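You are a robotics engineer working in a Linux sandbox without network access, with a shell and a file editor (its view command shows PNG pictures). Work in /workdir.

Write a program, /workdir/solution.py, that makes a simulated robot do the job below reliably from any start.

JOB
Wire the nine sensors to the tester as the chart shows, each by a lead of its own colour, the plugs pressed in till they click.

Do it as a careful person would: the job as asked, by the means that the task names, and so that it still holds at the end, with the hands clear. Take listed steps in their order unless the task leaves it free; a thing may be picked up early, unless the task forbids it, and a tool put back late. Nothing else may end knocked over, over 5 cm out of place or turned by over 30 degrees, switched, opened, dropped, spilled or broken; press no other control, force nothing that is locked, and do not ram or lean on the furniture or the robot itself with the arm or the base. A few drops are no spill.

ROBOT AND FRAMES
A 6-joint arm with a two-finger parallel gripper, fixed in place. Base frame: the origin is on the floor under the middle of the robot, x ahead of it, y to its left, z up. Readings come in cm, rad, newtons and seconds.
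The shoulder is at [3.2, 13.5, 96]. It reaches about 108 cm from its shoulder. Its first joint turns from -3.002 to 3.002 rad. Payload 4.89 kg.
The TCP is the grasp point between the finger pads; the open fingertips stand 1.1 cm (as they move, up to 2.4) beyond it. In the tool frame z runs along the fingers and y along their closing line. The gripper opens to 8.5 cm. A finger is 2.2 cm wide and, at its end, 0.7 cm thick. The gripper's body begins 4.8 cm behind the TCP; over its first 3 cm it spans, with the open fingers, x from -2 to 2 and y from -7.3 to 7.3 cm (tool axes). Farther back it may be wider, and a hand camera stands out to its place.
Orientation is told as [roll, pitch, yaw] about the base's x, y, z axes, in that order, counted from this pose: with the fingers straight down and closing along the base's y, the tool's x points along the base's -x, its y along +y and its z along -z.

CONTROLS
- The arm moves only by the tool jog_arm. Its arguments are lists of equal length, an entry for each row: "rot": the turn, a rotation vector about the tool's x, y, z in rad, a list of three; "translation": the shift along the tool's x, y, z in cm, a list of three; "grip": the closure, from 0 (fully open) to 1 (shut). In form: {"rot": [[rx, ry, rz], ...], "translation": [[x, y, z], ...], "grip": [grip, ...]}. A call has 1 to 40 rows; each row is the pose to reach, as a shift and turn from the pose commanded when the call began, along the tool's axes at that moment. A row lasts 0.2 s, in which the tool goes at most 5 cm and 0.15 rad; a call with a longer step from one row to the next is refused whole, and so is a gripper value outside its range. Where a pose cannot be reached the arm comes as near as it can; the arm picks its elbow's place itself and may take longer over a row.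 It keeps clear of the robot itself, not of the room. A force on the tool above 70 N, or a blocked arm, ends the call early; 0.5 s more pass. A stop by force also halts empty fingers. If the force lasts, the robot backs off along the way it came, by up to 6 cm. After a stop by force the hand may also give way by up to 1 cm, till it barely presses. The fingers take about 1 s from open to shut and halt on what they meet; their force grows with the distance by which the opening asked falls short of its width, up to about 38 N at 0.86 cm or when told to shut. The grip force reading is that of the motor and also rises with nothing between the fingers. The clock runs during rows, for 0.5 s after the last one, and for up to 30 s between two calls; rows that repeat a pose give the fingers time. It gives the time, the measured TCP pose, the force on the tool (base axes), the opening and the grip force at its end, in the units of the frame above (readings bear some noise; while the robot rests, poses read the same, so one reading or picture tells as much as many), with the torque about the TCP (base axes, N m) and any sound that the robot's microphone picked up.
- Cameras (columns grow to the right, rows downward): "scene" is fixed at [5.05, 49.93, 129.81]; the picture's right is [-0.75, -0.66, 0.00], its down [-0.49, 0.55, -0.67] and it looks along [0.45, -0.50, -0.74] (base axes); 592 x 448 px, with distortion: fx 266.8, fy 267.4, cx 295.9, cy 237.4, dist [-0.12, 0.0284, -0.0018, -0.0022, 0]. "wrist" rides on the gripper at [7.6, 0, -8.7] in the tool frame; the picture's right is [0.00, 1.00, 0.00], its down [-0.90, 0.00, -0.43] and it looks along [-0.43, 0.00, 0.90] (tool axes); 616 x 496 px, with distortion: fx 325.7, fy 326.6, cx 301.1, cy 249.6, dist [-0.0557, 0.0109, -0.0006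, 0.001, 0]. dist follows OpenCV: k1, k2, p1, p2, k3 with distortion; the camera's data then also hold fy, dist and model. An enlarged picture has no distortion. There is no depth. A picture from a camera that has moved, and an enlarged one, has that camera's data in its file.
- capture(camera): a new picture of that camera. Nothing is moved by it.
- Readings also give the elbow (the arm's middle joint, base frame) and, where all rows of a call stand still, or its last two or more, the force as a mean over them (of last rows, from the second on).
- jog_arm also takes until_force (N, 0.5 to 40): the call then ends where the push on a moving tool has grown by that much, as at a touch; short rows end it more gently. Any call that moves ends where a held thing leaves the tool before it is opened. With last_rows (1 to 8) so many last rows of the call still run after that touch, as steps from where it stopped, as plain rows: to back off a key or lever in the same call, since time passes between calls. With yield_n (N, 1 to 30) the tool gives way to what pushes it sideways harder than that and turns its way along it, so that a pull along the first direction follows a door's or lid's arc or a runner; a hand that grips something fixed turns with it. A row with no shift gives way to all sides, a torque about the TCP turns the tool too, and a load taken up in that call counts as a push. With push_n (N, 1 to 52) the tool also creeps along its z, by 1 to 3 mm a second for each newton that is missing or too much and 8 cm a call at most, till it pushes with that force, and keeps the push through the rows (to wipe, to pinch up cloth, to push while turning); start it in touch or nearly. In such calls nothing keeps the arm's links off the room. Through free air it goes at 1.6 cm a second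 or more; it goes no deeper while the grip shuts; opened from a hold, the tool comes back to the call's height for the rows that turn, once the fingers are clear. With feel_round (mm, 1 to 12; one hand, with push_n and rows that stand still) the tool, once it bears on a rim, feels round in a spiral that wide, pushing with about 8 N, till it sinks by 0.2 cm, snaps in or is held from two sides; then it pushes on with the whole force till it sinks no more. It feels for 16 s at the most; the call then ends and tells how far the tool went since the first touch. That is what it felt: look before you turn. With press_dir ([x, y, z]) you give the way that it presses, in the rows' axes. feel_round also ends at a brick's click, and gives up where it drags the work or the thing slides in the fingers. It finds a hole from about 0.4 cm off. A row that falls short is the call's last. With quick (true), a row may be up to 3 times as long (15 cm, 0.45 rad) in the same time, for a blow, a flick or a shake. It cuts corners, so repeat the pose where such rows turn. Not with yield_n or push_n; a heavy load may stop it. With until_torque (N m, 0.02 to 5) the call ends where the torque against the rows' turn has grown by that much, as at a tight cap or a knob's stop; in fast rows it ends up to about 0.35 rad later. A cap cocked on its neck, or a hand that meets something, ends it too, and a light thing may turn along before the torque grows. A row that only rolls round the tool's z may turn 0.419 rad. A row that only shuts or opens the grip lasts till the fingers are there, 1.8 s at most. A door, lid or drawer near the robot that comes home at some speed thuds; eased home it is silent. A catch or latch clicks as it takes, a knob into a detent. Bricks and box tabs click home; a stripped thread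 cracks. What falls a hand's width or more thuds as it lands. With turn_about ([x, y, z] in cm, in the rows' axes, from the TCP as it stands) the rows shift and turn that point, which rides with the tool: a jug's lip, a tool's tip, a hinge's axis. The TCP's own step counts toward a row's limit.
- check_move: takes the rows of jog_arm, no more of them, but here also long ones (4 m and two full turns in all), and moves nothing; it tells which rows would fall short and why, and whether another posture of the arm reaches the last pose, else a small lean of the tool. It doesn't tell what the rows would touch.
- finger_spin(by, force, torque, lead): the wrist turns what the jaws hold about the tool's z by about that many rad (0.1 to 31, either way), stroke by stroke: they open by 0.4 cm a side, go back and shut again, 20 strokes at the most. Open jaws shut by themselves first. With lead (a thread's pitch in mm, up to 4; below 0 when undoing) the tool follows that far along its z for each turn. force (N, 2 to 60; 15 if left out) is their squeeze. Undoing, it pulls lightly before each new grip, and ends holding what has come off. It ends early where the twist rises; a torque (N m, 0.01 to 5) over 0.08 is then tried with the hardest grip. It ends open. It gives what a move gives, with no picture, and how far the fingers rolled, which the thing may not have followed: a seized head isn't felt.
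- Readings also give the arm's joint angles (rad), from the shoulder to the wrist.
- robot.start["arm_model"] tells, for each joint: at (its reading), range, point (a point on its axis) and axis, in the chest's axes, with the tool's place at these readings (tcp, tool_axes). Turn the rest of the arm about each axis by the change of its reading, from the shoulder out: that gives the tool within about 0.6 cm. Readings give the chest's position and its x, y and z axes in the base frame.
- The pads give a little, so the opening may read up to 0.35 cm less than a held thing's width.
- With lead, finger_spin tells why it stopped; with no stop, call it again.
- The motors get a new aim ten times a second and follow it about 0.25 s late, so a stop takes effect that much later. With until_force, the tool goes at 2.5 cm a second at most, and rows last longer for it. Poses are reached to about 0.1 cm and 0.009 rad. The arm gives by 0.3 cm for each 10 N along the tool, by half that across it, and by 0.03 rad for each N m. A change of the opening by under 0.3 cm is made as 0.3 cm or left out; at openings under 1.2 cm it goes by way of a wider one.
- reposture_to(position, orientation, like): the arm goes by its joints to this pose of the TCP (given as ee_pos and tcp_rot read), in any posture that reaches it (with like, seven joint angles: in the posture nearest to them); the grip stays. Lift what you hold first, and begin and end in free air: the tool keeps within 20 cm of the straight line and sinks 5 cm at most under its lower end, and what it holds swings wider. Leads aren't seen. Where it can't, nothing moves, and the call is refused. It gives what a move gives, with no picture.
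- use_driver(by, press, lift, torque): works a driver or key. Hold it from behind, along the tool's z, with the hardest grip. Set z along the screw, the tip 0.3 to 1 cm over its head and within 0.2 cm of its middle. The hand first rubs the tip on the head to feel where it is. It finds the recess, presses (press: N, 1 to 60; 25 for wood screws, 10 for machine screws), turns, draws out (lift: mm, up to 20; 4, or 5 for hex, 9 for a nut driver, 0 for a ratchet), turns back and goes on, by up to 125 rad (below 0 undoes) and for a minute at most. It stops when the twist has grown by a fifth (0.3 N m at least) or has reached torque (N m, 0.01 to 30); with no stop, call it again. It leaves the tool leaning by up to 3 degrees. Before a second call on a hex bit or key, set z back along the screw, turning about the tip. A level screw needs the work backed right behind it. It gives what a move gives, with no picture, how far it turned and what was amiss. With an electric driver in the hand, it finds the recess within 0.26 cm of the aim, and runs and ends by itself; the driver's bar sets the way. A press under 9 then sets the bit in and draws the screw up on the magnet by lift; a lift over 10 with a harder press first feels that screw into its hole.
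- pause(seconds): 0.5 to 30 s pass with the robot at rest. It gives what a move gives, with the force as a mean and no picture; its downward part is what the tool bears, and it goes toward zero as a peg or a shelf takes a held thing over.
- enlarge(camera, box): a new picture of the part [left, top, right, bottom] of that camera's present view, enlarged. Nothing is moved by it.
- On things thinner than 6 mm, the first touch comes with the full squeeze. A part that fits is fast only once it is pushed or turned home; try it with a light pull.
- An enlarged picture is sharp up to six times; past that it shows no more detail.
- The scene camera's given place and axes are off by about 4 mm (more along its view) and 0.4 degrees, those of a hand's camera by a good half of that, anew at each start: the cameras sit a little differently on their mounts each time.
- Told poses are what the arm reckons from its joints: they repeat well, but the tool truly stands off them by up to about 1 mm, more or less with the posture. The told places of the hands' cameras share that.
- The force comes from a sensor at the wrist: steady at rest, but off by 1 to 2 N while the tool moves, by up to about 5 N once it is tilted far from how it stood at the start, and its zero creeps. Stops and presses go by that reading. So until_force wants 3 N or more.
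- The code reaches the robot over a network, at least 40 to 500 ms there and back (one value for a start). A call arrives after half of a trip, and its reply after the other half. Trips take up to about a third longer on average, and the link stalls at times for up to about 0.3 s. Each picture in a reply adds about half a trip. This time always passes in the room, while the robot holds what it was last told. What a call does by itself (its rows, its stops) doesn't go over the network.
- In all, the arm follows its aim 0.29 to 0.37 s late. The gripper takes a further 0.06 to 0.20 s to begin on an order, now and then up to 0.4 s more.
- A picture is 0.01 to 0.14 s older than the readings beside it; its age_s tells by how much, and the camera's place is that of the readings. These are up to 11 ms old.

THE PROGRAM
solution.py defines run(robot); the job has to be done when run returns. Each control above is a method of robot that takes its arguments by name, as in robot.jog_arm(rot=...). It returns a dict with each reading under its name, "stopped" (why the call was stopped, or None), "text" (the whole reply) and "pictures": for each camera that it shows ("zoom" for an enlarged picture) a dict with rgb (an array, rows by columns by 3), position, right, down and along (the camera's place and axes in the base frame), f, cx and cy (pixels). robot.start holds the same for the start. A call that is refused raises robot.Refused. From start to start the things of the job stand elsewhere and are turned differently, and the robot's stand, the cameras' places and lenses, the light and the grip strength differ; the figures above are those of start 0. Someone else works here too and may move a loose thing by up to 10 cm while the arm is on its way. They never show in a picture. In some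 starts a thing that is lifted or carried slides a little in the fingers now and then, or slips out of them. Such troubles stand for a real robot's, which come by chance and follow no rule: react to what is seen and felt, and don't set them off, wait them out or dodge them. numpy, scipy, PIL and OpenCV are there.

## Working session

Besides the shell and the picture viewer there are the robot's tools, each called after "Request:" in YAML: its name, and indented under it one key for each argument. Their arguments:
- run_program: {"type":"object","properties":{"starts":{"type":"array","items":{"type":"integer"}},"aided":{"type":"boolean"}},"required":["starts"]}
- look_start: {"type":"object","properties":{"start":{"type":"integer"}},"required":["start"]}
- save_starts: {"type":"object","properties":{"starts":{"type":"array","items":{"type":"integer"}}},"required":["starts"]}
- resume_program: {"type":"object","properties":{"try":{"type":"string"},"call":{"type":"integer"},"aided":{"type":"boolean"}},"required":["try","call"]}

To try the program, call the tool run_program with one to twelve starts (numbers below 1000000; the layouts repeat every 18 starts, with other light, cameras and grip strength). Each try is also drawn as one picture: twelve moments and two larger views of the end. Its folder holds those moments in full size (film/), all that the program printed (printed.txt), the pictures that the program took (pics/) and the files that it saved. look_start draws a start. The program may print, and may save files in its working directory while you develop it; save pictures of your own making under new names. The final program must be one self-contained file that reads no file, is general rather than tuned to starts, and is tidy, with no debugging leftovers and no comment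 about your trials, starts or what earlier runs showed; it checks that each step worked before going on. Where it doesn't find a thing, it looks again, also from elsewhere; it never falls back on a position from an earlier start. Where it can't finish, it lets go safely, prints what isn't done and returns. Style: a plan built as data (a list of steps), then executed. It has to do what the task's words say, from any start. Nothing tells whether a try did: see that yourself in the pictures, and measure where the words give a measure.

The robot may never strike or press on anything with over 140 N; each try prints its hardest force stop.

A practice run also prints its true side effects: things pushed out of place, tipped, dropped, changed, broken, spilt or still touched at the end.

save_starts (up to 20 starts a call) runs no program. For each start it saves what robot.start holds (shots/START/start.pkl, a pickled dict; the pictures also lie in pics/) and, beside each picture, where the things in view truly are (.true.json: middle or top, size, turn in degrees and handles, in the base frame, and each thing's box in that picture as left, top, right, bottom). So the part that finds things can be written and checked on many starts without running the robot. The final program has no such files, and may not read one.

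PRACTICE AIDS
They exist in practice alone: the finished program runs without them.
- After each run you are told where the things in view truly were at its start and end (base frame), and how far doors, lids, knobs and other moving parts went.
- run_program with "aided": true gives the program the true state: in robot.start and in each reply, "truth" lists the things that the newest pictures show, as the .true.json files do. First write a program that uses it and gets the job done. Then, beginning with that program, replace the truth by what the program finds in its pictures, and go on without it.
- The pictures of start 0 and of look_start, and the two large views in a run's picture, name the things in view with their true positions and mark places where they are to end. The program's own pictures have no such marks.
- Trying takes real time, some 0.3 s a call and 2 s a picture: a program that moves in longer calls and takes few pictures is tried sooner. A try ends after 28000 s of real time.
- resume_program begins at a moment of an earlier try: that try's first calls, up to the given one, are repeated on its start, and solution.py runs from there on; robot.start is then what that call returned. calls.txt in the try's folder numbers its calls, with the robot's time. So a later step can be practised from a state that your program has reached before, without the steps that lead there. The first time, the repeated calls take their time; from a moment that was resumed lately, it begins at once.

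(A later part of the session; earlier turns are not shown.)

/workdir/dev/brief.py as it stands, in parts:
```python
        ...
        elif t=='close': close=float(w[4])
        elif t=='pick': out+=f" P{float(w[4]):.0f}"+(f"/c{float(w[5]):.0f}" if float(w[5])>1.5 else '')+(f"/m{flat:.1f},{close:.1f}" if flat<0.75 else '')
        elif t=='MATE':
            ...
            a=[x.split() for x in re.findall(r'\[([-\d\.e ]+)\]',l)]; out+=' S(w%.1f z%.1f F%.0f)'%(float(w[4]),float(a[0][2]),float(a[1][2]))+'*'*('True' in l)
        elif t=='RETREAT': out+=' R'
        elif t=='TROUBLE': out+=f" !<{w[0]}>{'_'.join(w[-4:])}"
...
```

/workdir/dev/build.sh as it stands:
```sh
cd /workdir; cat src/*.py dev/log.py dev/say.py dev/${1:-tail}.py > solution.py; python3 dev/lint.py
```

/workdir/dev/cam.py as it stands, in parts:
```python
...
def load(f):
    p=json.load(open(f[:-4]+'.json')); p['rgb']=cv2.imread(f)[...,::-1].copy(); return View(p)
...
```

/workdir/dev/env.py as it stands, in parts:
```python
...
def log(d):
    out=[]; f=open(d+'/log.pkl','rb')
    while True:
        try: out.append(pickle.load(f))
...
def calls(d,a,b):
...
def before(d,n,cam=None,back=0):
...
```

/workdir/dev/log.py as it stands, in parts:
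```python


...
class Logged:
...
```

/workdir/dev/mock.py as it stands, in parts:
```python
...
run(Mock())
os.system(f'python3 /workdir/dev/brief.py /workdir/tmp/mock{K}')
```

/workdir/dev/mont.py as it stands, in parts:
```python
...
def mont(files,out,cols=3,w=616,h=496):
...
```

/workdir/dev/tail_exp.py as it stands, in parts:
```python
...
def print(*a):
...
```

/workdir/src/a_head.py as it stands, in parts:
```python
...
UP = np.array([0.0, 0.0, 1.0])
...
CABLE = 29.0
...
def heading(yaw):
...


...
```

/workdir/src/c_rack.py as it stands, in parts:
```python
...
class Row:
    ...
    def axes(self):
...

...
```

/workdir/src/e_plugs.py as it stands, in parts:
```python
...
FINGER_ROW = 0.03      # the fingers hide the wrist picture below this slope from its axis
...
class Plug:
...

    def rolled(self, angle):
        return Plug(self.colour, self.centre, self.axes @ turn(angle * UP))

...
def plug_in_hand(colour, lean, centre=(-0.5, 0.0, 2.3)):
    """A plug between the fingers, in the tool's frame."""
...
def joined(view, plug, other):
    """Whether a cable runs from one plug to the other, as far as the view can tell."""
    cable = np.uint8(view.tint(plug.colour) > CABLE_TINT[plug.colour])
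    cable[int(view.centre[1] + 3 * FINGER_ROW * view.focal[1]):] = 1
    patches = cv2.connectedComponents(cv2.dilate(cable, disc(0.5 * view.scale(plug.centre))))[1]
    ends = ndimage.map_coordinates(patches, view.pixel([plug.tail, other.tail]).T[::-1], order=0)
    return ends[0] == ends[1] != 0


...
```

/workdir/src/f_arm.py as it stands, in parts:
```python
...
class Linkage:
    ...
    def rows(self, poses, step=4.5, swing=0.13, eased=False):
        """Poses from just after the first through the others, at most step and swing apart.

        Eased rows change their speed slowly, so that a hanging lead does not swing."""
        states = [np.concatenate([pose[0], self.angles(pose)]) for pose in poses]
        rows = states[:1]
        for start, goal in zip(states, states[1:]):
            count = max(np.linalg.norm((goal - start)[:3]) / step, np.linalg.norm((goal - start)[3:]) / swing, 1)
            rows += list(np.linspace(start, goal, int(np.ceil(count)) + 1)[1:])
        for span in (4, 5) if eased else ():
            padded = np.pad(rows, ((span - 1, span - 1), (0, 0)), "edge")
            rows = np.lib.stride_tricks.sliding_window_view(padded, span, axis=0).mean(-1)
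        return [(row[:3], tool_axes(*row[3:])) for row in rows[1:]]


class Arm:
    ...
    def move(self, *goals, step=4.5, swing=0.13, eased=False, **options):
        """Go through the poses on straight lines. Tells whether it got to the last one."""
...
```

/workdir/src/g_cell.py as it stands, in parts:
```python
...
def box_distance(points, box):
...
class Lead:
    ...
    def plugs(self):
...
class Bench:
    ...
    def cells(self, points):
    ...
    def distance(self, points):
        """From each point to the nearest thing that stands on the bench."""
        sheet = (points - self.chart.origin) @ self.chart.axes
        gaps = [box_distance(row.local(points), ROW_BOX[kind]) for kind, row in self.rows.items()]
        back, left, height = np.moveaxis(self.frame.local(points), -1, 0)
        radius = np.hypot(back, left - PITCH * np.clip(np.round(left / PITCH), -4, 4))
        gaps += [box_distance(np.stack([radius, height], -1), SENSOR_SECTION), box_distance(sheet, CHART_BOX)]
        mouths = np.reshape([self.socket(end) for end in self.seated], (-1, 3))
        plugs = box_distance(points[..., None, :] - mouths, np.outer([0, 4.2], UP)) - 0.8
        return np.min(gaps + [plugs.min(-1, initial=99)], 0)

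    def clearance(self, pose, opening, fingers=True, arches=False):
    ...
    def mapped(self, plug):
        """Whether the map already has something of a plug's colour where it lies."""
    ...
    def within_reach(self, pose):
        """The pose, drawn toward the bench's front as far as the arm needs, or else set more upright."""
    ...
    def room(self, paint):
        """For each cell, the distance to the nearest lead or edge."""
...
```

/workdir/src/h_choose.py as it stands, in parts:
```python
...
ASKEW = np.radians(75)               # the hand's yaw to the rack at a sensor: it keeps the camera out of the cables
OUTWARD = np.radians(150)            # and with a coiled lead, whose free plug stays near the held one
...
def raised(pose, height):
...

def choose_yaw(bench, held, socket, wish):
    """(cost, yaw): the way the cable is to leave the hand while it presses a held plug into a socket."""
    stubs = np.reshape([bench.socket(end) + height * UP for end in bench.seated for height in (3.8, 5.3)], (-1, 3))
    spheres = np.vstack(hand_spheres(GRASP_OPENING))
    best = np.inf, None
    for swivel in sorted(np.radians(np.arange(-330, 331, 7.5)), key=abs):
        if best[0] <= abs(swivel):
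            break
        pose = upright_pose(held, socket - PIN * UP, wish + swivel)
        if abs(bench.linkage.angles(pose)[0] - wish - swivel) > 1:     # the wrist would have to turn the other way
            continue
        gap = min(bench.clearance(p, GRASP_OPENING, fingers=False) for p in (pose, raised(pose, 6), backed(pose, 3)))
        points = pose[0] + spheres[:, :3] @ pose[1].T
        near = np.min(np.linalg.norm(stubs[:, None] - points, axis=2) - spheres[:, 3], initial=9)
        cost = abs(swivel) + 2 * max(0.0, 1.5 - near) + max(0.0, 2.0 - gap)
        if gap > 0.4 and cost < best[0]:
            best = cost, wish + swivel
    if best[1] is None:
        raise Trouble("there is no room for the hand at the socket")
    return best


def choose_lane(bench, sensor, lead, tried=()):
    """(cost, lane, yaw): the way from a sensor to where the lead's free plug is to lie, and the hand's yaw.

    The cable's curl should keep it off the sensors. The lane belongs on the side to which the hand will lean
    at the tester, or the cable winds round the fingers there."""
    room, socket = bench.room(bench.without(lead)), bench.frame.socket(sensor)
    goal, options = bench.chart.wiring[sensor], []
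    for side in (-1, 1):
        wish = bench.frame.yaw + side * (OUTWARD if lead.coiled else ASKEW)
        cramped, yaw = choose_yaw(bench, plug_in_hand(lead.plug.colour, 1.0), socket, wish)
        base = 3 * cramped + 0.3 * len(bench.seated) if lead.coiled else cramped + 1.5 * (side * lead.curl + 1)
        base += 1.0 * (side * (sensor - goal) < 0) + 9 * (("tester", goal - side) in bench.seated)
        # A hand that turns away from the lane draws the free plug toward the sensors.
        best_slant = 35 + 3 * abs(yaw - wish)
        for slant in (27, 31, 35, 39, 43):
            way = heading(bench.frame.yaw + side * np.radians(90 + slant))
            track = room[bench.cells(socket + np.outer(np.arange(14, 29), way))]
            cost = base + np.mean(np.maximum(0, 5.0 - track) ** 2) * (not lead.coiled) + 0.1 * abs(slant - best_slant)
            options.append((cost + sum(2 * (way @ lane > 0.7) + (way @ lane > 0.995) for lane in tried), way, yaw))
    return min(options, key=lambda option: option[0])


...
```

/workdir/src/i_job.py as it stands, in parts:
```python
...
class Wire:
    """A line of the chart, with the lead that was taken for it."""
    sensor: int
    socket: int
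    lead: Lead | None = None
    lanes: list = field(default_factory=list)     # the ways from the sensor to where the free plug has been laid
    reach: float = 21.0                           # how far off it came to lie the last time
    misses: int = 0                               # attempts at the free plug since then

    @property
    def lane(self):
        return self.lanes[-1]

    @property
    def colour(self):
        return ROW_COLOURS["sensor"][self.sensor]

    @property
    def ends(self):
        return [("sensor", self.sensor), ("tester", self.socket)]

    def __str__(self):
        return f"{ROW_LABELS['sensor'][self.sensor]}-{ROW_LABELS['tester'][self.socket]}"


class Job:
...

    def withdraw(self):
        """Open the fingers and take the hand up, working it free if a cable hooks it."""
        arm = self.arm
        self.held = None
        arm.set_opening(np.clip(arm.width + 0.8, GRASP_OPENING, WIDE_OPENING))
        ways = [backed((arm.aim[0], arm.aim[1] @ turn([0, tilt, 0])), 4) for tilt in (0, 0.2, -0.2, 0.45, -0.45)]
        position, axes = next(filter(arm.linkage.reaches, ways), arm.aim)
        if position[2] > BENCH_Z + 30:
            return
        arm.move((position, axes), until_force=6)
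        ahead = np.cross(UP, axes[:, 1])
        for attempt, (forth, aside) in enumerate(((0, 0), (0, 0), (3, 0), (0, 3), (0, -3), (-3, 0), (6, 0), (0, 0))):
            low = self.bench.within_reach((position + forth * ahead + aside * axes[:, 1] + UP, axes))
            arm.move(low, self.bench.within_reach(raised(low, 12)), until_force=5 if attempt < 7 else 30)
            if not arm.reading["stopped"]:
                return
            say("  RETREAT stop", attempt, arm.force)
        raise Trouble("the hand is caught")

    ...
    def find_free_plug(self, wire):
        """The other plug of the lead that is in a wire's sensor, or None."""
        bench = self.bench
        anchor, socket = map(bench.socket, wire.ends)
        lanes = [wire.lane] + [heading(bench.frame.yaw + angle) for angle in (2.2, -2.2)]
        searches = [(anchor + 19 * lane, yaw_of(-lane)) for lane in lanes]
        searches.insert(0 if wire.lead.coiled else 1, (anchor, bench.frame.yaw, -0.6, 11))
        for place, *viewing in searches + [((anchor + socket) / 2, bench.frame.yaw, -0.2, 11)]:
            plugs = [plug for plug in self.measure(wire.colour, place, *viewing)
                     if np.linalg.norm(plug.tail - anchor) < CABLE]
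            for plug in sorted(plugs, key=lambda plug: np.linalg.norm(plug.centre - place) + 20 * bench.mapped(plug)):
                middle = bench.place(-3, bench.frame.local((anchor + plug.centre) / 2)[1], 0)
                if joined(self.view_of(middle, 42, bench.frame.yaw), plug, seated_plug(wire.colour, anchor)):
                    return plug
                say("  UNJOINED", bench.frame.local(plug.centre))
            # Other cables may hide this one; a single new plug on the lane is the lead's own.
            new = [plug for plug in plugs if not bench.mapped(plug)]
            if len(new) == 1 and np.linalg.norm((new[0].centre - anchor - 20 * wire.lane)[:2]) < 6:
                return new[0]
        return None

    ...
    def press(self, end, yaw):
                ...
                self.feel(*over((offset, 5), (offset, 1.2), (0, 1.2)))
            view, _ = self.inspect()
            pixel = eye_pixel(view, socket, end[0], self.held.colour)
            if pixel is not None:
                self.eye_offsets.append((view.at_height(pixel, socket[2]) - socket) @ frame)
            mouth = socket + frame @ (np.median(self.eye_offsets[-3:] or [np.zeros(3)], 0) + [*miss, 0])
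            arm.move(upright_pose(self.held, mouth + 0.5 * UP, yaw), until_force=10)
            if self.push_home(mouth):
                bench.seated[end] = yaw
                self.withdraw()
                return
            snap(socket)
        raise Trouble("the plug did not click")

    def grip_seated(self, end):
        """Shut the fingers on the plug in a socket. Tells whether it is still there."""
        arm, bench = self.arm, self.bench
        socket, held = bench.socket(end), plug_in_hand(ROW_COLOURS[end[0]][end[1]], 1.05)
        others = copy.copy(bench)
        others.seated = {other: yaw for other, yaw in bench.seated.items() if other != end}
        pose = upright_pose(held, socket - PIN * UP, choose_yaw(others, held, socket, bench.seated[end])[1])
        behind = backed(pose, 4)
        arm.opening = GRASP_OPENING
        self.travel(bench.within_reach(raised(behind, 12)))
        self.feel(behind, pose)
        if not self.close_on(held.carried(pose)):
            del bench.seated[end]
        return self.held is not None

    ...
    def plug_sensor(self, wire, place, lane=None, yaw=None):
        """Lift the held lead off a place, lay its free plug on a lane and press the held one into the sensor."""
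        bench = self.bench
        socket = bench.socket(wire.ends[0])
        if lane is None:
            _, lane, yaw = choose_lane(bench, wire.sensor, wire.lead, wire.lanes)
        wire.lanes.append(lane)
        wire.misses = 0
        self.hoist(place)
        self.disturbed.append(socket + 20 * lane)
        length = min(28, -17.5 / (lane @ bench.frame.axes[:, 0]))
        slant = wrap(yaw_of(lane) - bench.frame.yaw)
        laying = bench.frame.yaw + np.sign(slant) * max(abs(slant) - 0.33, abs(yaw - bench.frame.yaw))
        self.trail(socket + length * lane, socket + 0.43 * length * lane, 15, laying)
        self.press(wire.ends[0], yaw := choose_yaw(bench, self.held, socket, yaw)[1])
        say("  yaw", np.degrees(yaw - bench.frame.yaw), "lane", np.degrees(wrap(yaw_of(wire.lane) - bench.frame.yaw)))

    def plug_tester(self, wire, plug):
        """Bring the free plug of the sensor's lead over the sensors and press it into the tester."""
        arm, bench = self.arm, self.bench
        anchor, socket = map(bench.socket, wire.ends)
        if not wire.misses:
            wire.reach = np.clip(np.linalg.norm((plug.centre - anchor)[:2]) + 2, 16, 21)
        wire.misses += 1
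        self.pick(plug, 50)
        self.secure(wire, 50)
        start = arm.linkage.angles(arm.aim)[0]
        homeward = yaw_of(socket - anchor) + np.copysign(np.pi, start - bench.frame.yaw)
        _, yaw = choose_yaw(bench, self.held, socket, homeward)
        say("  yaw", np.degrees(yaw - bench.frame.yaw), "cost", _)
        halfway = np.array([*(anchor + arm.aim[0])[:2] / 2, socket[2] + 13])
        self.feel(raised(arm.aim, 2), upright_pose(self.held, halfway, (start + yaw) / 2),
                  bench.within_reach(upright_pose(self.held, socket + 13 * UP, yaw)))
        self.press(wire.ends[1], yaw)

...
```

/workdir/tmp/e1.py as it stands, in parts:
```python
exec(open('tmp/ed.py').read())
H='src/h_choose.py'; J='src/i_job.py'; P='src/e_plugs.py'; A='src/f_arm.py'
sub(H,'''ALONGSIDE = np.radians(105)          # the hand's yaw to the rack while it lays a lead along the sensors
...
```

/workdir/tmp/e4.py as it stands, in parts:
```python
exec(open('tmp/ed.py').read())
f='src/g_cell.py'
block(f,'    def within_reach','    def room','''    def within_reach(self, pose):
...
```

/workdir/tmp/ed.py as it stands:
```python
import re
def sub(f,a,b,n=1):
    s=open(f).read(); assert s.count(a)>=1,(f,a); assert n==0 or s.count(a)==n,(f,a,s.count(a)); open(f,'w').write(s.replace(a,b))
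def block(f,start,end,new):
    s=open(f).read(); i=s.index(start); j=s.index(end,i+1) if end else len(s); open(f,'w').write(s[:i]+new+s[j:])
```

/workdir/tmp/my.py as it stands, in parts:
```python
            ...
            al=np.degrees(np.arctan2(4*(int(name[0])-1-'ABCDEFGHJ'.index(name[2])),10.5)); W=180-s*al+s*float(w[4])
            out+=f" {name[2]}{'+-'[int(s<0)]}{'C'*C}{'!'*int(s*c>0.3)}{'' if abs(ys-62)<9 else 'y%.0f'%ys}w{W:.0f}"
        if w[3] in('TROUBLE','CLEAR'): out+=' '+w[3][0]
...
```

```bash
cd /workdir && python3 dev/brief.py runs/020_start{0,5,13,7} | sed 's/\/m0\.[0-9],0\.[0-9]//g' | cut -c1-520
```

```text
== runs/020_start0
[18] 2-D c1: P60 h59 -.5* y-75/-125 M<45>(23 -2 t-4) P50 h50 y105 -.6*
[69] 7-C c-1: P55 h55 -.5* y75/125 M<96>(22 -2 t-4) P50 h54 y-116 -.8*
[120] 8-E c1: P60 h59 -.6* y15/-129 m- <165>UNPLUGGED h60 -.6* y22/-129 M<184>(9 -3 t5 d32 r-43) P15/c6 h12 <197>REGRIP 50.0 0.0 None h52 y101/2 -.7*
[220] 5-F c1: P60 h59 -.6* y-68/-125 M<247>(22 -2 t-3) P50 h50 y99/1 -.5*
[271] 1-B c-1: P60 h60 -.6* y-15/125 m- M<302>(2 -15 t140) P55 h55 y-6/3 -.6*
[326] 4-A c0: P-15/c6 P-15/c6 <334>MISS [0.06 0.05 0.18] 0.0 <343>PINCH 0.55 [-5.51 -2.38 0. ] P60/c2 P15/c5 h13 <359>STOP [-0.8 -2.4 -6.6] stopped in row 10: the force on the tool changed by as much [ 72.95 13.31 114.01] [ -2. -2. -25.] <361>STOP [-1. -2. -5.5] stopped in row 4: the force on the tool changed by as much a [ 73.22 14.18 113.97] [ -1. -1. -25.] <363>STOP [-1. -1.8 -7. ] stopped in row 4: the force on the tool changed by as much a [ 73.57 10.62 114.3 ] [ -1. -0. -25.] !<364>the_lead_is_caught <366>STO
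[379] 4-A c0: P-15/c7 h-7 <387>STOP [ 0.7 -2.9 -5.8] stopped in row 11: the force on the tool changed by as much [ 80.35 15.13 114.69] [ 0. -3. -88.] <389>STOP [ 0.7 -3.4 -5.9] stopped in row 3: the force on the tool changed by as much a [ 79.3 16.52 114.19] [ 0. -2. -88.] <391>STOP [ 0.6 -3. -6.2] stopped in row 4: the force on the tool changed by as much a [ 79.35 12.27 115.08] [ 0. -1. -88.] !<392>the_lead_is_caught <394>STOP [ 0.6 -2.6 -5.5] stopped in row 4: the force on the tool changed by as much a [ 78.86 1
[442] 4-A c0: P55/c4 h55 <450>STOP [-0.5 -2.4 -5.9] stopped in row 9: the force on the tool changed by as much a [ 72.44 8.65 112.83] [ 8. -1. -10.] <452>STOP [-0.3 -2.3 -6. ] stopped in row 4: the force on the tool changed by as much a [ 72.64 10.3 112.97] [ 6. -1. -10.] <454>STOP [-0.7 -2. -6.7] stopped in row 4: the force on the tool changed by as much a [ 72.86 7.46 112.97] [ 5. -1. -10.] !<455>the_lead_is_caught <457>STOP [-0.5 -1.7 -5.8] stopped in row 3: the force on the tool changed by as much a [ 72.95 7.4
[470] 4-A c-0: P-15/c6 P-15/c6 h- <480>STOP [-0.6 -1.3 -6.1] stopped in row 10: the force on the tool changed by as much [ 73.56 4.62 116.61] [ 0. -2. -28.] <482>STOP [-0.3 -1.7 -7.1] stopped in row 4: the force on the tool changed by as much a [ 73.73 9.26 117.37] [ 0. -1. -28.] <484>STOP [-0.4 -1.8 -6.3] stopped in row 4: the force on the tool changed by as much a [ 73.76 4.86 116.69] [ 0. -1. -28.] !<485>the_lead_is_caught <487>STOP [-0.8 -1. -6.2] stopped in row 3: the force on the tool changed by as much a [ 7
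[500] 4-A c-1: P15/c5 h15 <508>STOP [-1.1 0.1 -6.6] stopped in row 10: the force on the tool changed by as much [ 72.03 2.03 113.94] [-0. 3. -4.] <510>STOP [-1. -0.8 -7.5] stopped in row 4: the force on the tool changed by as much a [ 72.51 5.34 114.7 ] [ 0. 3. -4.] <512>STOP [-0.1 -0.3 -6.4] stopped in row 4: the force on the tool changed by as much a [ 72.83 2.28 113.92] [-0. 2. -4.] !<513>the_lead_is_caught <515>STOP [-0.7 -0.3 -6.7] stopped in row 4: the force on the tool changed by as much a [ 73. 2.42 113.95]
[528] 4-A c0: !<531>not_where_it_was
[537] 4-A c1: P0/c5 h-0 <545>STOP [ 0.6 -3.8 -6.6] stopped in row 10: the force on the tool changed by as much [ 78.52 16.52 113.45] [ 0. 0. -93.] <547>STOP [ 0.8 -3.6 -7.1] stopped in row 3: the force on the tool changed by as much a [ 78.09 17.35 113.11] [ 0. 0. -93.] <549>STOP [ 0.7 -3. -7.7] stopped in row 4: the force on the tool changed by as much a [ 78.69 13.32 114.35] [ 0. 0. -93.] !<550>the_lead_is_caught <552>STOP [ 0.8 -3.1 -6.5] stopped in row 4: the force on the tool changed by as much a [ 78.54 13.12
[571] 4-A c0: !<574>not_where_it_was
[580] 4-A c0: P60 P55 P55/c2 h46 -.6* y-15/117 M<612>(9 -10 t-40 d18 r11) <616>UNPLUGGED <617>STOP [-0.1 -1.1 -5.8] stopped in row 8: the force on the tool changed by as much a [ 73.72 7.71 110.84] [ -0. -11. -23.] <619>STOP [ 0.3 -1.2 -6.6] stopped in row 4: the force on the tool changed by as much a [ 73.67 9.65 111.17] [ 0. -8. -23.] <621>STOP [-0.1 -1.7 -4.7] stopped in row 4: the force on the tool changed by as much a [ 73.66 8.27 111.13] [ -0. -6. -23.] !<622>the_lead_is_caught <624>STOP [ 0.1 -1.5 -4.9] stop
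[639] 4-A c0: P60 h61 -.6* y-22/125 m- m- m- M<682>(8 -11 t-59 d38 r9) <686>UNPLUGGED <687>STOP [-0.4 -1.5 -7.5] stopped in row 8: the force on the tool changed by as much a [ 73.64 8.44 112.4 ] [ 0. -9. -23.] <689>STOP [-0.9 -1.6 -7.6] stopped in row 4: the force on the tool changed by as much a [ 73.62 10.34 112.55] [ 0. -7. -23.] <691>STOP [-0.8 -1.8 -6.4] stopped in row 4: the force on the tool changed by as much a [ 73.58 8.55 112.47] [ -0. -5. -22.] !<692>the_lead_is_caught <694>STOP [-0.8 -1.6 -7.3] stopped 
[709] 3-G c1: P60 h60 -.6* y15/-125 M<736>(17 -5 t9 d34 r2) P45/c2 h34 <747>REGRIP 50.0 0.0 None h61 y108 -.6*
[768] 9-H c1: P15/c5 h15 <783>REGRIP 60.0 0.0 None h68 -.6* y30/-125 M<807>(19 -4 t-3) P50 h50 y88/2 -.6*
[833] 6-J c1: P-30/c6 h-30 <849>REGRIP 60.0 0.0 None h59 -.6* R R R R y-90/-125 M<877>(22 -2 t-10) P50 h53 y86
!! File "solution.py", line 1878, in call
!! if _time.time() - s.t0 > 4200 and name == 'jog_arm': raise RuntimeError('dev time limit')
!! RuntimeError: dev time limit  end ['890', '2485', '4202']
== runs/020_start5
[18] 5-F c-1: P60 h59 h54 -.7* y-75/-125 M<45>(17 2 t39 d29 r-1) P55 h50 y144 -.4*
[68] 8-E c-1: P60 h59 -.6* y75/129 M<95>(23 -1 t-3) P50 h49 y-131 -.8*
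[119] 3-G c1: P60 h59 -.9* y-75/-125 M<146>(23 -2 t-5) P50 h52 y123 h46 -.5*
[170] 9-H c1: P60 h59 h56 -.5* y15/-125 m- m- m- M<213>(-3 -18 t144) P55 h54 y6/3 -.6*
[237] 6-J c1: !<240>not_where_it_was m- m- m- <284>PRINT Wiring 6-J: no lead of that colour can be got at.
[284] 2-D c-1: P60 h59 -.2* y-15/125 m- <329>UNPLUGGED h61 h58 -.3* y-22/117 m- <366>UNPLUGGED h60 * y-22/125 M<384>(9 -3 t7 d30 r-13) P15/c6 h15 <395>REGRIP 50.0 0.0 None h62 y-157/1 -.6*
[420] 7-C c-1: P60 h59 * y-15/125 M<446>(17 -4 t11 d22 r-4) P0/c6 h4 <458>REGRIP 50.0 0.0 None h73 <463>REGRIP 50.0 0.0 None h-4 <468>REGRIP 50.0 0.0 None h- !<474>badly_in_the_fingers M<484>(6 0 t118 d58 r-22) P55 h55 y-11/5 -.4*
[506] 1-B c-1: P60 h59 h56 * y-15/125 m- m- m- M<548>(-1 -17 t115) P15/c5 h15 <559>REGRIP 50.0 0.0 None h50 y-126/1 -.5*
[580] 4-A c-1: !<583>not_where_it_was m- m- m- m- <627>PRINT Wiring 4-A: no lead of that colour can be got at. D2 D0 m- m- m- <669>PRINT Wiring 6-J: no lead of that colour can be got at. m- m- m- m- <707>PRINT Wiring 4-A: no lead of that colour can be got at. D2 D0 <713>PRINT Not wired: 6-J, 4-A.  end ['713', '1650', '2368']
== runs/020_start13
[18] 2-D c1: P60 h60 -.6* y-75/-125 M<45>(26 -3 t-6 d10 r23) P50 h57 y105 -.5*
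[69] 7-C c-1: P60 h60 -.5* y75/125 M<96>(18 -3 t13 d22 r-41) P50/c2 P0/c5 h21 <110>REGRIP 50.0 0.0 None !<115>badly_in_the_fingers M<125>(17 1 t35 d23 r30) P50 h42 y-108 -.4*
[149] 8-E c1: P60 h60 -.5* y15/-125 m- <194>UNPLUGGED h59 -.4* y22/-117 m- <231>UNPLUGGED h58 -.6* y22/-125 m- <268>UNPLUGGED h56 -.5* y22/-117 M<287>(10 -3 t5 d27 r47) P15/c6 h13 <298>REGRIP 50.0 0.0 None h78 y131/2 -.7*
[324] 1-B c1: P60 h60 -.5* y-75/-129 M<351>(22 -2 t-3) P50 h50 y-6/3 -.5*
[375] 4-A c-1: P60 h60 -.5* y68/129 M<402>(22 -1 t1) P50 h49 y-109 -.5*
[426] 5-F c-1: P60 h60 -.7* y75/125 M<453>(22 -1 t-7 d16 r4) P50 h53 y9/4 -.5*
[477] 3-G c1: P60 h64 -.5* y-90/-125 M<504>(22 0 t7) P50 h49 y78 -.6*
[528] 9-H c1: P45/c5 h45 -.6* y15/-125 M<556>(20 -5 t-1) P50 h50 y73/2 -.5*
[580] 6-J c1: P-15/c8 h-16 <596>REGRIP 60.0 0.0 None h59 -.3* y-90/-125 M<620>(23 -2 t-10) P50 h54 y71/1 h50 -.5* D3 D0 D3 D1 D1 D0 <654>PRINT All nine sensors are wired.  end ['654', '1742', '2885']
== runs/020_start7
[18] 8-E c-1: P60 h59 -.6* y75/125 M<45>(22 0 t1) P50 h49 y-109 -.8*
[69] 5-F c1: P60 h60 h54 -.6* y-75/-117 M<96>(22 -2 t-10) P45/c3 h50 y107 -.8*
[120] 3-G c1: P60 h59 -.8* y-75/-125 M<147>(23 -2 t-8) P50 h52 y108 -.6*
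[171] 9-H c1: P60 h66 -.5* y30/-129 M<198>(13 -7 t-25) P50/c3 h54 <209>REGRIP 50.0 0.0 None h68 y133/1 -.5*
[230] 2-D c1: P60 h59 -.6* y-15/117 m- m- m- <275>UNPLUGGED h60 -.6* y-75/-125 M<294>(19 -2 t22 d14 r-75) P0/c5 h24 <305>REGRIP 50.0 0.0 None h50 <310>REGRIP 50.0 0.0 None h61 <315>REGRIP 50.0 0.0 None h- y90/2 h- h- -1.3>-1.6 H3 h- !<335>slid_in_the_fingers M<350>(16 1 t-44 d-2 r-54) P50 h51 y-7/3 h48 -.8*
[378] 6-J c1: !<381>not_where_it_was
[387] 6-J c1: P60 h59 h55 -.5* y15/-125 M<414>(16 -4 t6 d27 r-1) P45/c4 h39 y86 !<422>row_can;_nothing_moved) M<436>(16 1 t26) P15/c5 h20 <447>REGRIP 50.0 0.0 None h50 y101 -.5*
[470] 7-C c-1: P60 h59 -.3* y90/125 M<497>(22 -2 t-9 d16 r-1) P50 h54 y-101 -.6*
[521] 1-B c-1: P60 h59 -.7* y-15/125 <548>UNJOINED [ 2.1 30.54 -5.87] <554>UNJOINED [ 2.07 30.54 -5.9 ] <556>UNJOINED [ 6.28 29.57 -5.99] <562>UNJOINED [ 2.03 30.53 -5.76] m- <574>UNPLUGGED h60 -.9* y-22/117 <593>UNJOINED [ 2.06 30.51 -5.74] <599>UNJOINED [ 2.12 30.56 -5.97] <601>UNJOINED [ 6.25 29.58 -5.95] <607>UNJOINED [ 2.15 30.54 -6.01] m- <619>UNPLUGGED h60 -.7* y-22/125 <638>UNJOINED [ 2.13 30.55 -5.98] M<644>(6 -1 t1 d29 r-15) P15/c6 h16 <655>REGRIP 50.0 0.0 None h68 y-118/1 -.5*
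[680] 4-A c-1: P45/c5 h44 -.3* y0/125 M<708>(20 -4 t-0) P45/c5 h44 y-86 -.7* D3 D1 D0 D2 D0 <740>PRINT All nine sensors are wired.  end ['740', '1837', '2905']
```

```bash
cd /workdir; sed -i 's/^for S in.*/for L in (45,48,51,54,57,60,66):/; s/^    print(S); curve.*/    print(L); curve([("sensor",5),("sensor",7)],np.radians(L))/; s/for y in (.*):/for y in (0,75,82,86,90,94,98):/' tmp/t9.py; python3 tmp/t9.py; grep -A1 -B2 "nothing moved" runs/020_start7/say.txt | cut -c1-330; python3 - <<'E'
exec(open('/workdir/dev/env.py').read())
calls('runs/020_start7',419,423)
calls('runs/020_start0',860,872)
d='runs/020_start0'
mont([before(d,862,'z'),before(d,875,'w'),before('runs/020_start5',213,'w'),before('runs/020_start0',302,'w')],'tmp/m.png',2,616,496)
E
```

```text
45
 0:1.5/2.3 75:-0.4/0.5 82:0.1/0.6 86:0.1/0.7 90:0.4/0.9 94:0.1/0.7 98:0.1/0.6
48
 0:1.4/2.2 75:-0.4/0.5 82:0.1/0.6 86:0.2/0.7 90:0.3/0.9 94:0.2/0.7 98:0.1/0.6
51
 0:1.3/2.1 75:-0.3/0.5 82:0.2/0.6 86:0.4/0.6 90:0.4/0.9 94:0.4/0.6 98:0.2/0.6
54
 0:1.1/1.9 75:-0.2/0.5 82:0.3/0.7 86:0.4/0.8 90:0.6/0.9 94:0.4/0.8 98:0.3/0.7
57
 0:1.0/1.7 75:-0.1/0.6 82:0.4/0.8 86:0.6/0.9 90:0.8/1.0 94:0.6/0.9 98:0.4/0.8
60
 0:0.9/1.5 75:0.1/0.7 82:0.5/0.9 86:0.8/1.0 90:1.0/1.2 94:0.8/1.0 98:0.5/0.9
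66
 0:0.6/1.1 75:0.4/0.9 82:0.8/1.3 86:1.0/1.4 90:1.3/1.5 94:1.0/1.4 98:0.8/1.3
 421  1081  1743   held (array([0.06, 0.02, 3.25]), 38.6) 0.98 0.45
 421  1081  1743   yaw 86.19 cost 0.79
 422  1087  1755 TROUBLE a move was refused (row 5 steps farther than a row can; nothing moved)
 434  1110  1793   fits [(array([ 64.84, -12.62,  74.77]), np.float64(0.95))]
419 1 None [69.54, -13.65, 77.45] [-50.  -1.  11.] [0.0, -0.2, 1.5] 1.52  
420 1 7 [67.95, -12.9, 78.39] [-50.  -1.  11.] [1.0, -1.3, -0.3] 1.52  
422 6 7 [68.99, -10.8, 88.57] [-28. -24.  28.] [-0.8, 0.6, -0.4] 1.52  
861 1 10 [75.48, -8.22, 84.98] [  0. -31. -90.] [-0.1, -1.8, -0.6] 1.4  
862 9 10 [75.48, -8.3, 83.74] [  0. -31. -90.] [0.6, -2.0, -2.0] 1.4  stopped in row 9: the force on the tool changed by as much as was aske
863 8 35 [75.5, -8.3, 83.28] [  0. -31. -90.] [-1.1, -2.3, 23.2] 1.4 snap 
864 2 None [75.5, -8.29, 83.28] [ -0. -31. -90.] [1.9, -3.7, 0.1] 1.4  
865 1 None [75.4, -8.28, 83.26] [ -0. -31. -90.] [-1.1, -1.8, -0.9] 2.55  
866 1 6 [75.41, -6.24, 86.65] [ -1. -31. -90.] [-0.7, -2.6, -3.5] 2.55  
867 4 5 [75.46, -6.32, 88.06] [ -1. -32. -90.] [-0.1, -2.7, -5.0] 2.55  stopped in row 2: the force on the tool changed by as much as was aske
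868 4 5 [75.49, -6.26, 88.23] [ -0. -31. -90.] [-0.5, -2.9, -6.2] 2.55  stopped in row 2: the force on the tool changed by as much as was aske
869 4 5 [75.49, -4.06, 87.6] [ -0. -31. -91.] [-1.0, -2.6, -5.8] 2.55  stopped in row 2: the force on the tool changed by as much as was aske
870 4 5 [77.75, -5.74, 87.72] [  0. -31. -90.] [0.0, -4.5, -5.0] 2.52  stopped in row 1: the force on the tool changed by as much as was aske
871 5 5 [72.45, -6.08, 99.66] [  0. -31. -90.] [0.0, -1.3, -2.9] 2.55  
872 28 None [65.93, -13.27, 93.85] [-0. 23. 84.] [-0.3, -1.2, -2.2] 2.55  
```

View /workdir/tmp/m.png

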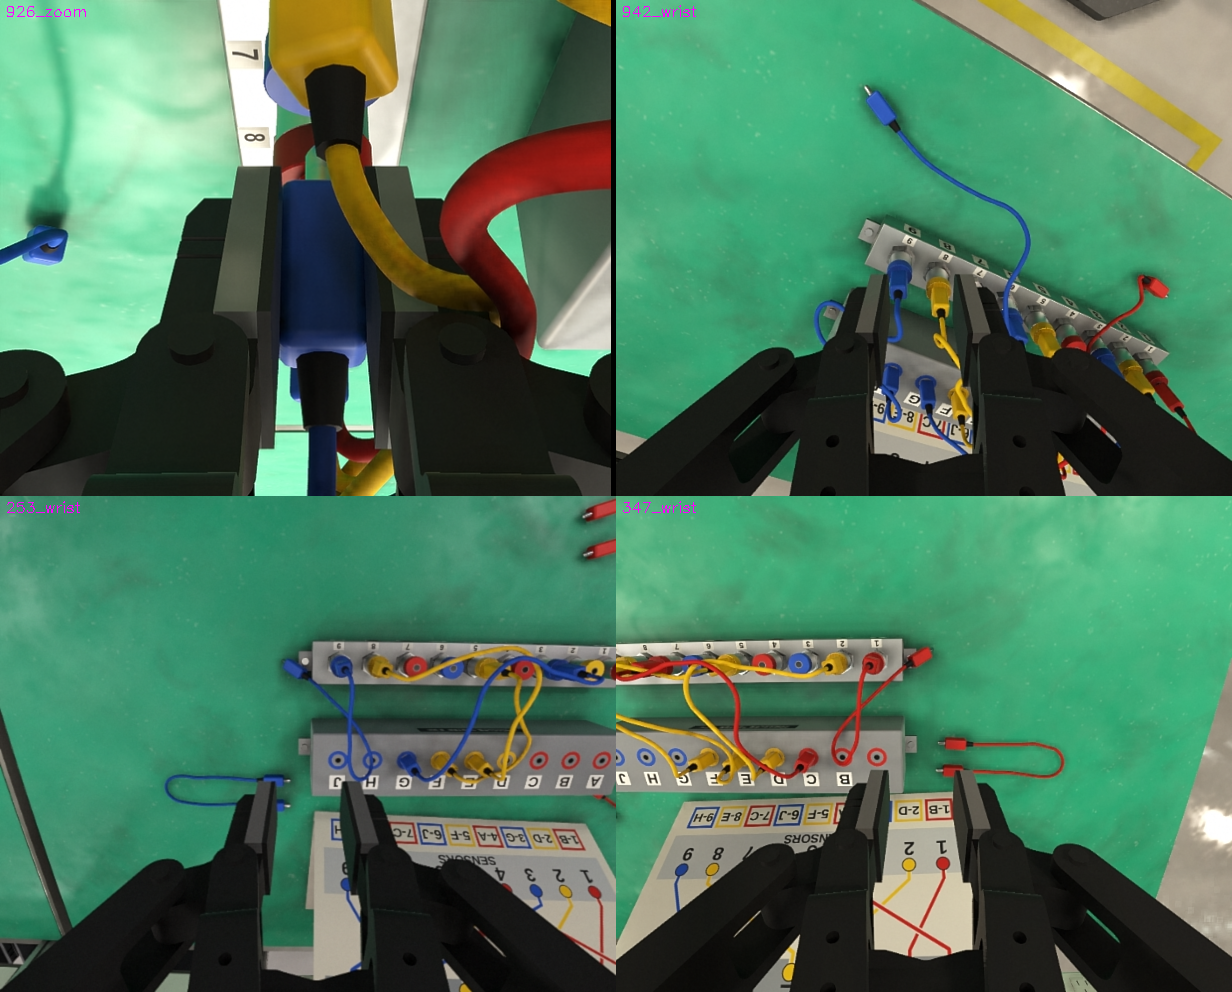

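```bash
cd /workdir && python3 - <<'E'
exec(open('tmp/ed.py').read())
H='src/h_choose.py'; J='src/i_job.py'; P='src/e_plugs.py'; A='src/f_arm.py'
sub(H,'''def choose_yaw(bench, held, socket, wish):
    """(cost, yaw): the way the cable is to leave the hand while it presses a held plug into a socket."""
    stubs = np.reshape([bench.socket(end) + height * UP for end in bench.seated for height in (3.8, 5.3)], (-1, 3))
''','''def choose_yaw(bench, held, end, wish):
    """(cost, yaw): the way the cable is to leave the hand while it presses a held plug into a socket.

    At a sensor the hand keeps close to the wished yaw, because the laid lead swings round with it."""
    socket, weight = bench.socket(end), 4 if end[0] == "sensor" else 1
    stubs = np.reshape([bench.socket(other) + height * UP for other in bench.seated for height in (3.8, 5.3)], (-1, 3))
''')
sub(H,"if best[0] <= abs(swivel):","if best[0] <= weight * abs(swivel):")
sub(H,"cost = abs(swivel) + 2 * max","cost = weight * abs(swivel) + 2 * max")
sub(H,"if gap > 0.4 and cost","if gap > 0.25 and cost")
block(H,"        wish = bench.frame.yaw + side * (OUTWARD","            options.append((cost + sum(2",'''        wish = bench.frame.yaw + side * (OUTWARD if lead.coiled else ASKEW)
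        cramped, yaw = choose_yaw(bench, plug_in_hand(lead.plug.colour, 1.0), ("sensor", sensor), wish)
        if lead.coiled:
            base = 2 * cramped + 0.3 * len(bench.seated)
        else:
            base = cramped + 2 * (side * lead.curl + 1) + 4 * (("tester", goal - side) in bench.seated)
        base += 0.7 * (side * (sensor - goal) < 0)
        for slant in (27, 31, 35, 39, 43):
            way = heading(bench.frame.yaw + side * np.radians(90 + slant))
            track = room[bench.cells(socket + np.outer(np.arange(14, 29), way))]
            cost = base + np.mean(np.maximum(0, 5.0 - track) ** 2) * (not lead.coiled) + 0.07 * abs(slant - 36)
''')
sub(J,"choose_yaw(others, held, socket, bench.seated[end])","choose_yaw(others, held, end, bench.seated[end])")
sub(J,"choose_yaw(bench, self.held, socket, yaw)","choose_yaw(bench, self.held, wire.ends[0], yaw)")
sub(J,"choose_yaw(bench, self.held, socket, homeward)","choose_yaw(bench, self.held, wire.ends[1], homeward)")
# rows
sub(A,'''            count = max(np.linalg.norm((goal - start)[:3]) / step, np.linalg.norm((goal - start)[3:]) / swing, 1)
''','''            change = np.abs(goal - start)
            angle = np.linalg.norm(change[3:]) + 0.6 * min(change[3], change[5])     # yaw and roll may add up
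            count = max(np.linalg.norm(change[:3]) / step, angle / swing, 1)
''')
# joined
sub(P,"    cable[int(view.centre[1] + 3 * FINGER_ROW * view.focal[1]):] = 1\n","")
sub(J,'''    reach: float = 21.0 ''','''    strangers: list = field(default_factory=list)  # the other leads' plugs that lay on the bench at the time
    reach: float = 21.0 ''')
sub(J,'''        wire.misses = 0
        self.hoist''','''        wire.strangers, wire.misses = list(bench.loose), 0
        self.hoist''')
sub(J,'''                     if np.linalg.norm(plug.tail - anchor) < CABLE]
''','''                     if np.linalg.norm(plug.tail - anchor) < CABLE and not any(map(plug.matches, wire.strangers))]
''')
sub(J,'''            # Other cables may hide this one; a single new plug on the lane is the lead's own.
            new = [plug for plug in plugs if not bench.mapped(plug)]
            if len(new) == 1 and np.linalg.norm((new[0].centre - anchor - 20 * wire.lane)[:2]) < 6:
                return new[0]
''','''            # Other cables may hide this one; a single new plug on the lane or by the sensor is the lead's own.
            new = [plug for plug in plugs if not bench.mapped(plug)]
            if len(new) == 1 and any(np.linalg.norm((new[0].centre - anchor - along * wire.lane)[:2]) < 6
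                                     for along in (0, 20)):
                return new[0]
''')
sub(P,'''    def rolled(self, angle):''','''    def matches(self, other):
        """Whether the two are sightings of one plug."""
        return self.colour == other.colour and np.linalg.norm([self.tip - other.tip, self.tail - other.tail]) < 1.6

    def rolled(self, angle):''')
# retreat
sub(J,'''    def withdraw(self):
        """Open the fingers and take the hand up, working it free if a cable hooks it."""''','''    def withdraw(self, sidestep=0.0):
        """Open the fingers and take the hand back and up, working it free if a cable hooks it."""''')
sub(J,'''        for attempt, (forth, aside) in enumerate(((0, 0), (0, 0), (3, 0), (0, 3), (0, -3), (-3, 0), (6, 0), (0, 0))):
            low = self.bench.within_reach((position + forth * ahead + aside * axes[:, 1] + UP, axes))
            arm.move(low, self.bench.within_reach(raised(low, 12)), until_force=5 if attempt < 7 else 30)
''','''        shifts = [forth * ahead + aside * axes[:, 1] for forth, aside in ((3, 0), (0, 3), (0, -3), (-3, 0), (6, 0))]
        for attempt, shift in enumerate([sidestep, 2 * sidestep, *shifts, sidestep]):
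            low = self.bench.within_reach((position + shift + UP, axes))
            arm.move(low, self.bench.within_reach(raised(low, 12)), until_force=5 if attempt < 7 else 30)
''')
sub(J,'''                bench.seated[end] = yaw
                self.withdraw()''','''                bench.seated[end] = yaw
                self.withdraw(offset * outward * (abs(yaw - bench.frame.yaw) < 2))''')
E
sh dev/build.sh; sed -i 's/abs(ys-62)<9/abs(ys-75)<9/; s/in(.TROUBLE.,.CLEAR.)/=="TROUBLE"/' tmp/my.py;  for ks in "0 11" "4 5" "6 9" "10 12" "13 15" "16 17"; do for k in $ks; do python3 dev/mock.py $k > /dev/null & done; wait; done; python3 tmp/my.py tmp/mock{0,4,5,6,9,10,11,12,13,15,16,17}
```

```text
tmp/mock0: D-w38 C+w15 E+w143 B+y90w97 A+w30 F-y90w60 G-y90w30 H-y90w112 J-y90w45
tmp/mock4: D-w30 C+w22 E+w142 B+y90w105 A+w37 F-y90w53 G-y90w15 H-y90w98 J-y90w30
tmp/mock5: E+w0 D+w83 F-w22 G-y90w-0 H+w165 C-w240 J-y90w7 B+y90w75 A+y98w15
tmp/mock6: E+w22 F-w53 G-w23 D-w150 H-y90w105 J-y90w38 C+y90w15 B-w165 A+y90w37
tmp/mock9: D-Cy150w263 C+w15 B-w165 A+w30 E+w142 F+w210 G-y90w30 H-y90w113 J-w45
tmp/mock10: F-C!y150w300 G-w15 E+w0 D-w150 H+w165 J-w30 C+y98w0 B+y90w75 A+y98w15
tmp/mock11: D-w45 C+w30 E+w143 B+y90w113 A+w45 F+w210 G-y90w38 H+w165 J-y90w52
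tmp/mock12: F+w45 E+w-0 G-w15 H-w98 J-w38 D+y90w60 C+y90w-0 B+y90w45 A+y90w-0
tmp/mock13: D-w45 C+w8 E+w143 B+y90w90 A+w23 F+w210 G-y90w38 H-y8w127 J-y90w60
tmp/mock15: D-w45 C+w30 E+w143 B+w112 A+w45 F+!w210 G-y90w38 H+w165 J-y90w53
tmp/mock16: E+w0 D-w150 C+y90w0 B-w165 A+w0 F+w210 G-y90w-0 H-y90w75 J-y90w15
tmp/mock17: F+w75 G-w-0 E+w8 H+w165 J-y90w15 D-w150 C+y90w8 B+y90w90 A+!w30
```

```bash
cd /workdir && python3 - <<'E'
exec(open('tmp/ed.py').read())
sub('src/g_cell.py','''        plugs = box_distance(points[..., None, :] - mouths, np.outer([0, 4.2], UP)) - 0.8
        return np.min(gaps + [plugs.min(-1, initial=99)], 0)
''','''        gaps += [box_distance(points[..., None, :] - mouths, np.outer([0, top], UP)).min(-1, initial=99) - half_width
                 for top, half_width in ((2.6, 0.9), (4.2, 0.4))]     # the seated plugs' bodies and boots
        return np.min(gaps, 0)
''')
E
sh dev/build.sh; python3 tmp/t9.py; for ks in "0 13" "5 12"; do for k in $ks; do python3 dev/mock.py $k > /dev/null & done; wait; done; python3 tmp/my.py tmp/mock{0,5,12,13};  python3 dev/mock.py 4 0.1 1 | grep -c . ; grep -i -A3 error tmp/mock4/say.txt | head; tail -1 tmp/mock4/say.txt
```

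```text
45
 0:1.8/2.3 75:-0.0/0.5 82:0.5/0.6 86:0.5/0.7 90:0.7/0.9 94:0.5/0.7 98:0.5/0.6
48
 0:1.8/2.2 75:0.0/0.5 82:0.5/0.6 86:0.6/0.7 90:0.7/0.9 94:0.6/0.7 98:0.5/0.6
51
 0:1.7/2.1 75:0.1/0.5 82:0.6/0.6 86:0.8/0.6 90:0.8/0.9 94:0.8/0.6 98:0.6/0.6
54
 0:1.5/1.9 75:0.2/0.5 82:0.7/0.7 86:0.8/0.8 90:1.0/0.9 94:0.8/0.8 98:0.7/0.7
57
 0:1.4/1.7 75:0.3/0.6 82:0.8/0.8 86:1.0/0.9 90:1.2/1.0 94:1.0/0.9 98:0.8/0.8
60
 0:1.3/1.5 75:0.5/0.7 82:0.9/0.9 86:1.2/1.0 90:1.4/1.2 94:1.2/1.0 98:0.9/0.9
66
 0:1.0/1.1 75:0.8/0.9 82:1.2/1.3 86:1.4/1.4 90:1.7/1.5 94:1.4/1.4 98:1.2/1.3
tmp/mock0: D-w38 C+w15 E+w135 F-w60 G-y90w30 H-y90w112 J-y90w45 B+y90w97 A+w30
tmp/mock5: D+w83 C+w0 E+w135 F-w22 G-y90w-0 H+w165 J-y90w7 B+y90w75 A+y98w15
tmp/mock12: F+w45 E+w-0 D+w60 G-y90w15 H-w98 J-w38 C+y90w-0 B+y90w45 A+y90w-0
tmp/mock13: D-w45 C+w8 E+w135 B+y90w90 A+w23 F+w203 G-y90w38 H-w127 J-y90w60
14
 598     0    10 PRINT All nine sensors are wired.
```

```bash
cd /workdir && sed -i 's/if gap > 0.25 and cost/if gap > 0.4 and cost/' src/h_choose.py && sed -i 's/4200/5400/' dev/log.py && sh dev/build.sh && python3 dev/mock.py 5 | tail -1 | cut -c1-200; mkdir -p bak/r021 && cp src/* bak/r021/
python3 - <<'E'
exec(open('/workdir/tmp/ed.py').read())
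sub('/workdir/dev/brief.py',"        elif t=='RETREAT'","        elif t=='STOP': out+=f' X<{w[0]}>'\n        elif t=='UNJOINED': out+=' U'\n        elif t=='REGRIP': out+=' RG'\n        elif t=='RETREAT'")
sub('/workdir/dev/brief.py','''+(f"/m{flat:.1f},{close:.1f}" if flat<0.75 else '')''','')
E
cat > dev/audit.py <<'E'
import pickle,sys
for d in sys.argv[1:]:
    f=open(d+'/log.pkl','rb'); H=[]; F=0
    while True:
        try: n,name,k,o,t=pickle.load(f)
        except Exception: break
        if o.get('heard'): H.append((n,o['heard']))
    s=sum(h.count('snap') for n,h in H); print(d[5:],'net',s-sum(h.count('pop') for n,h in H),[x for x in H if x[1]!='snap'])
E
```

```text
[408] 4-A c-1: P15/c5 <423>REGRIP 55.0 1.34 None -1.3* y98/125 M<447>(20 -0 t-20) P50 y-116 -1.3* D0 D0 <473>PRINT All nine sensors are wired.  end ['473', '0', '17']
```

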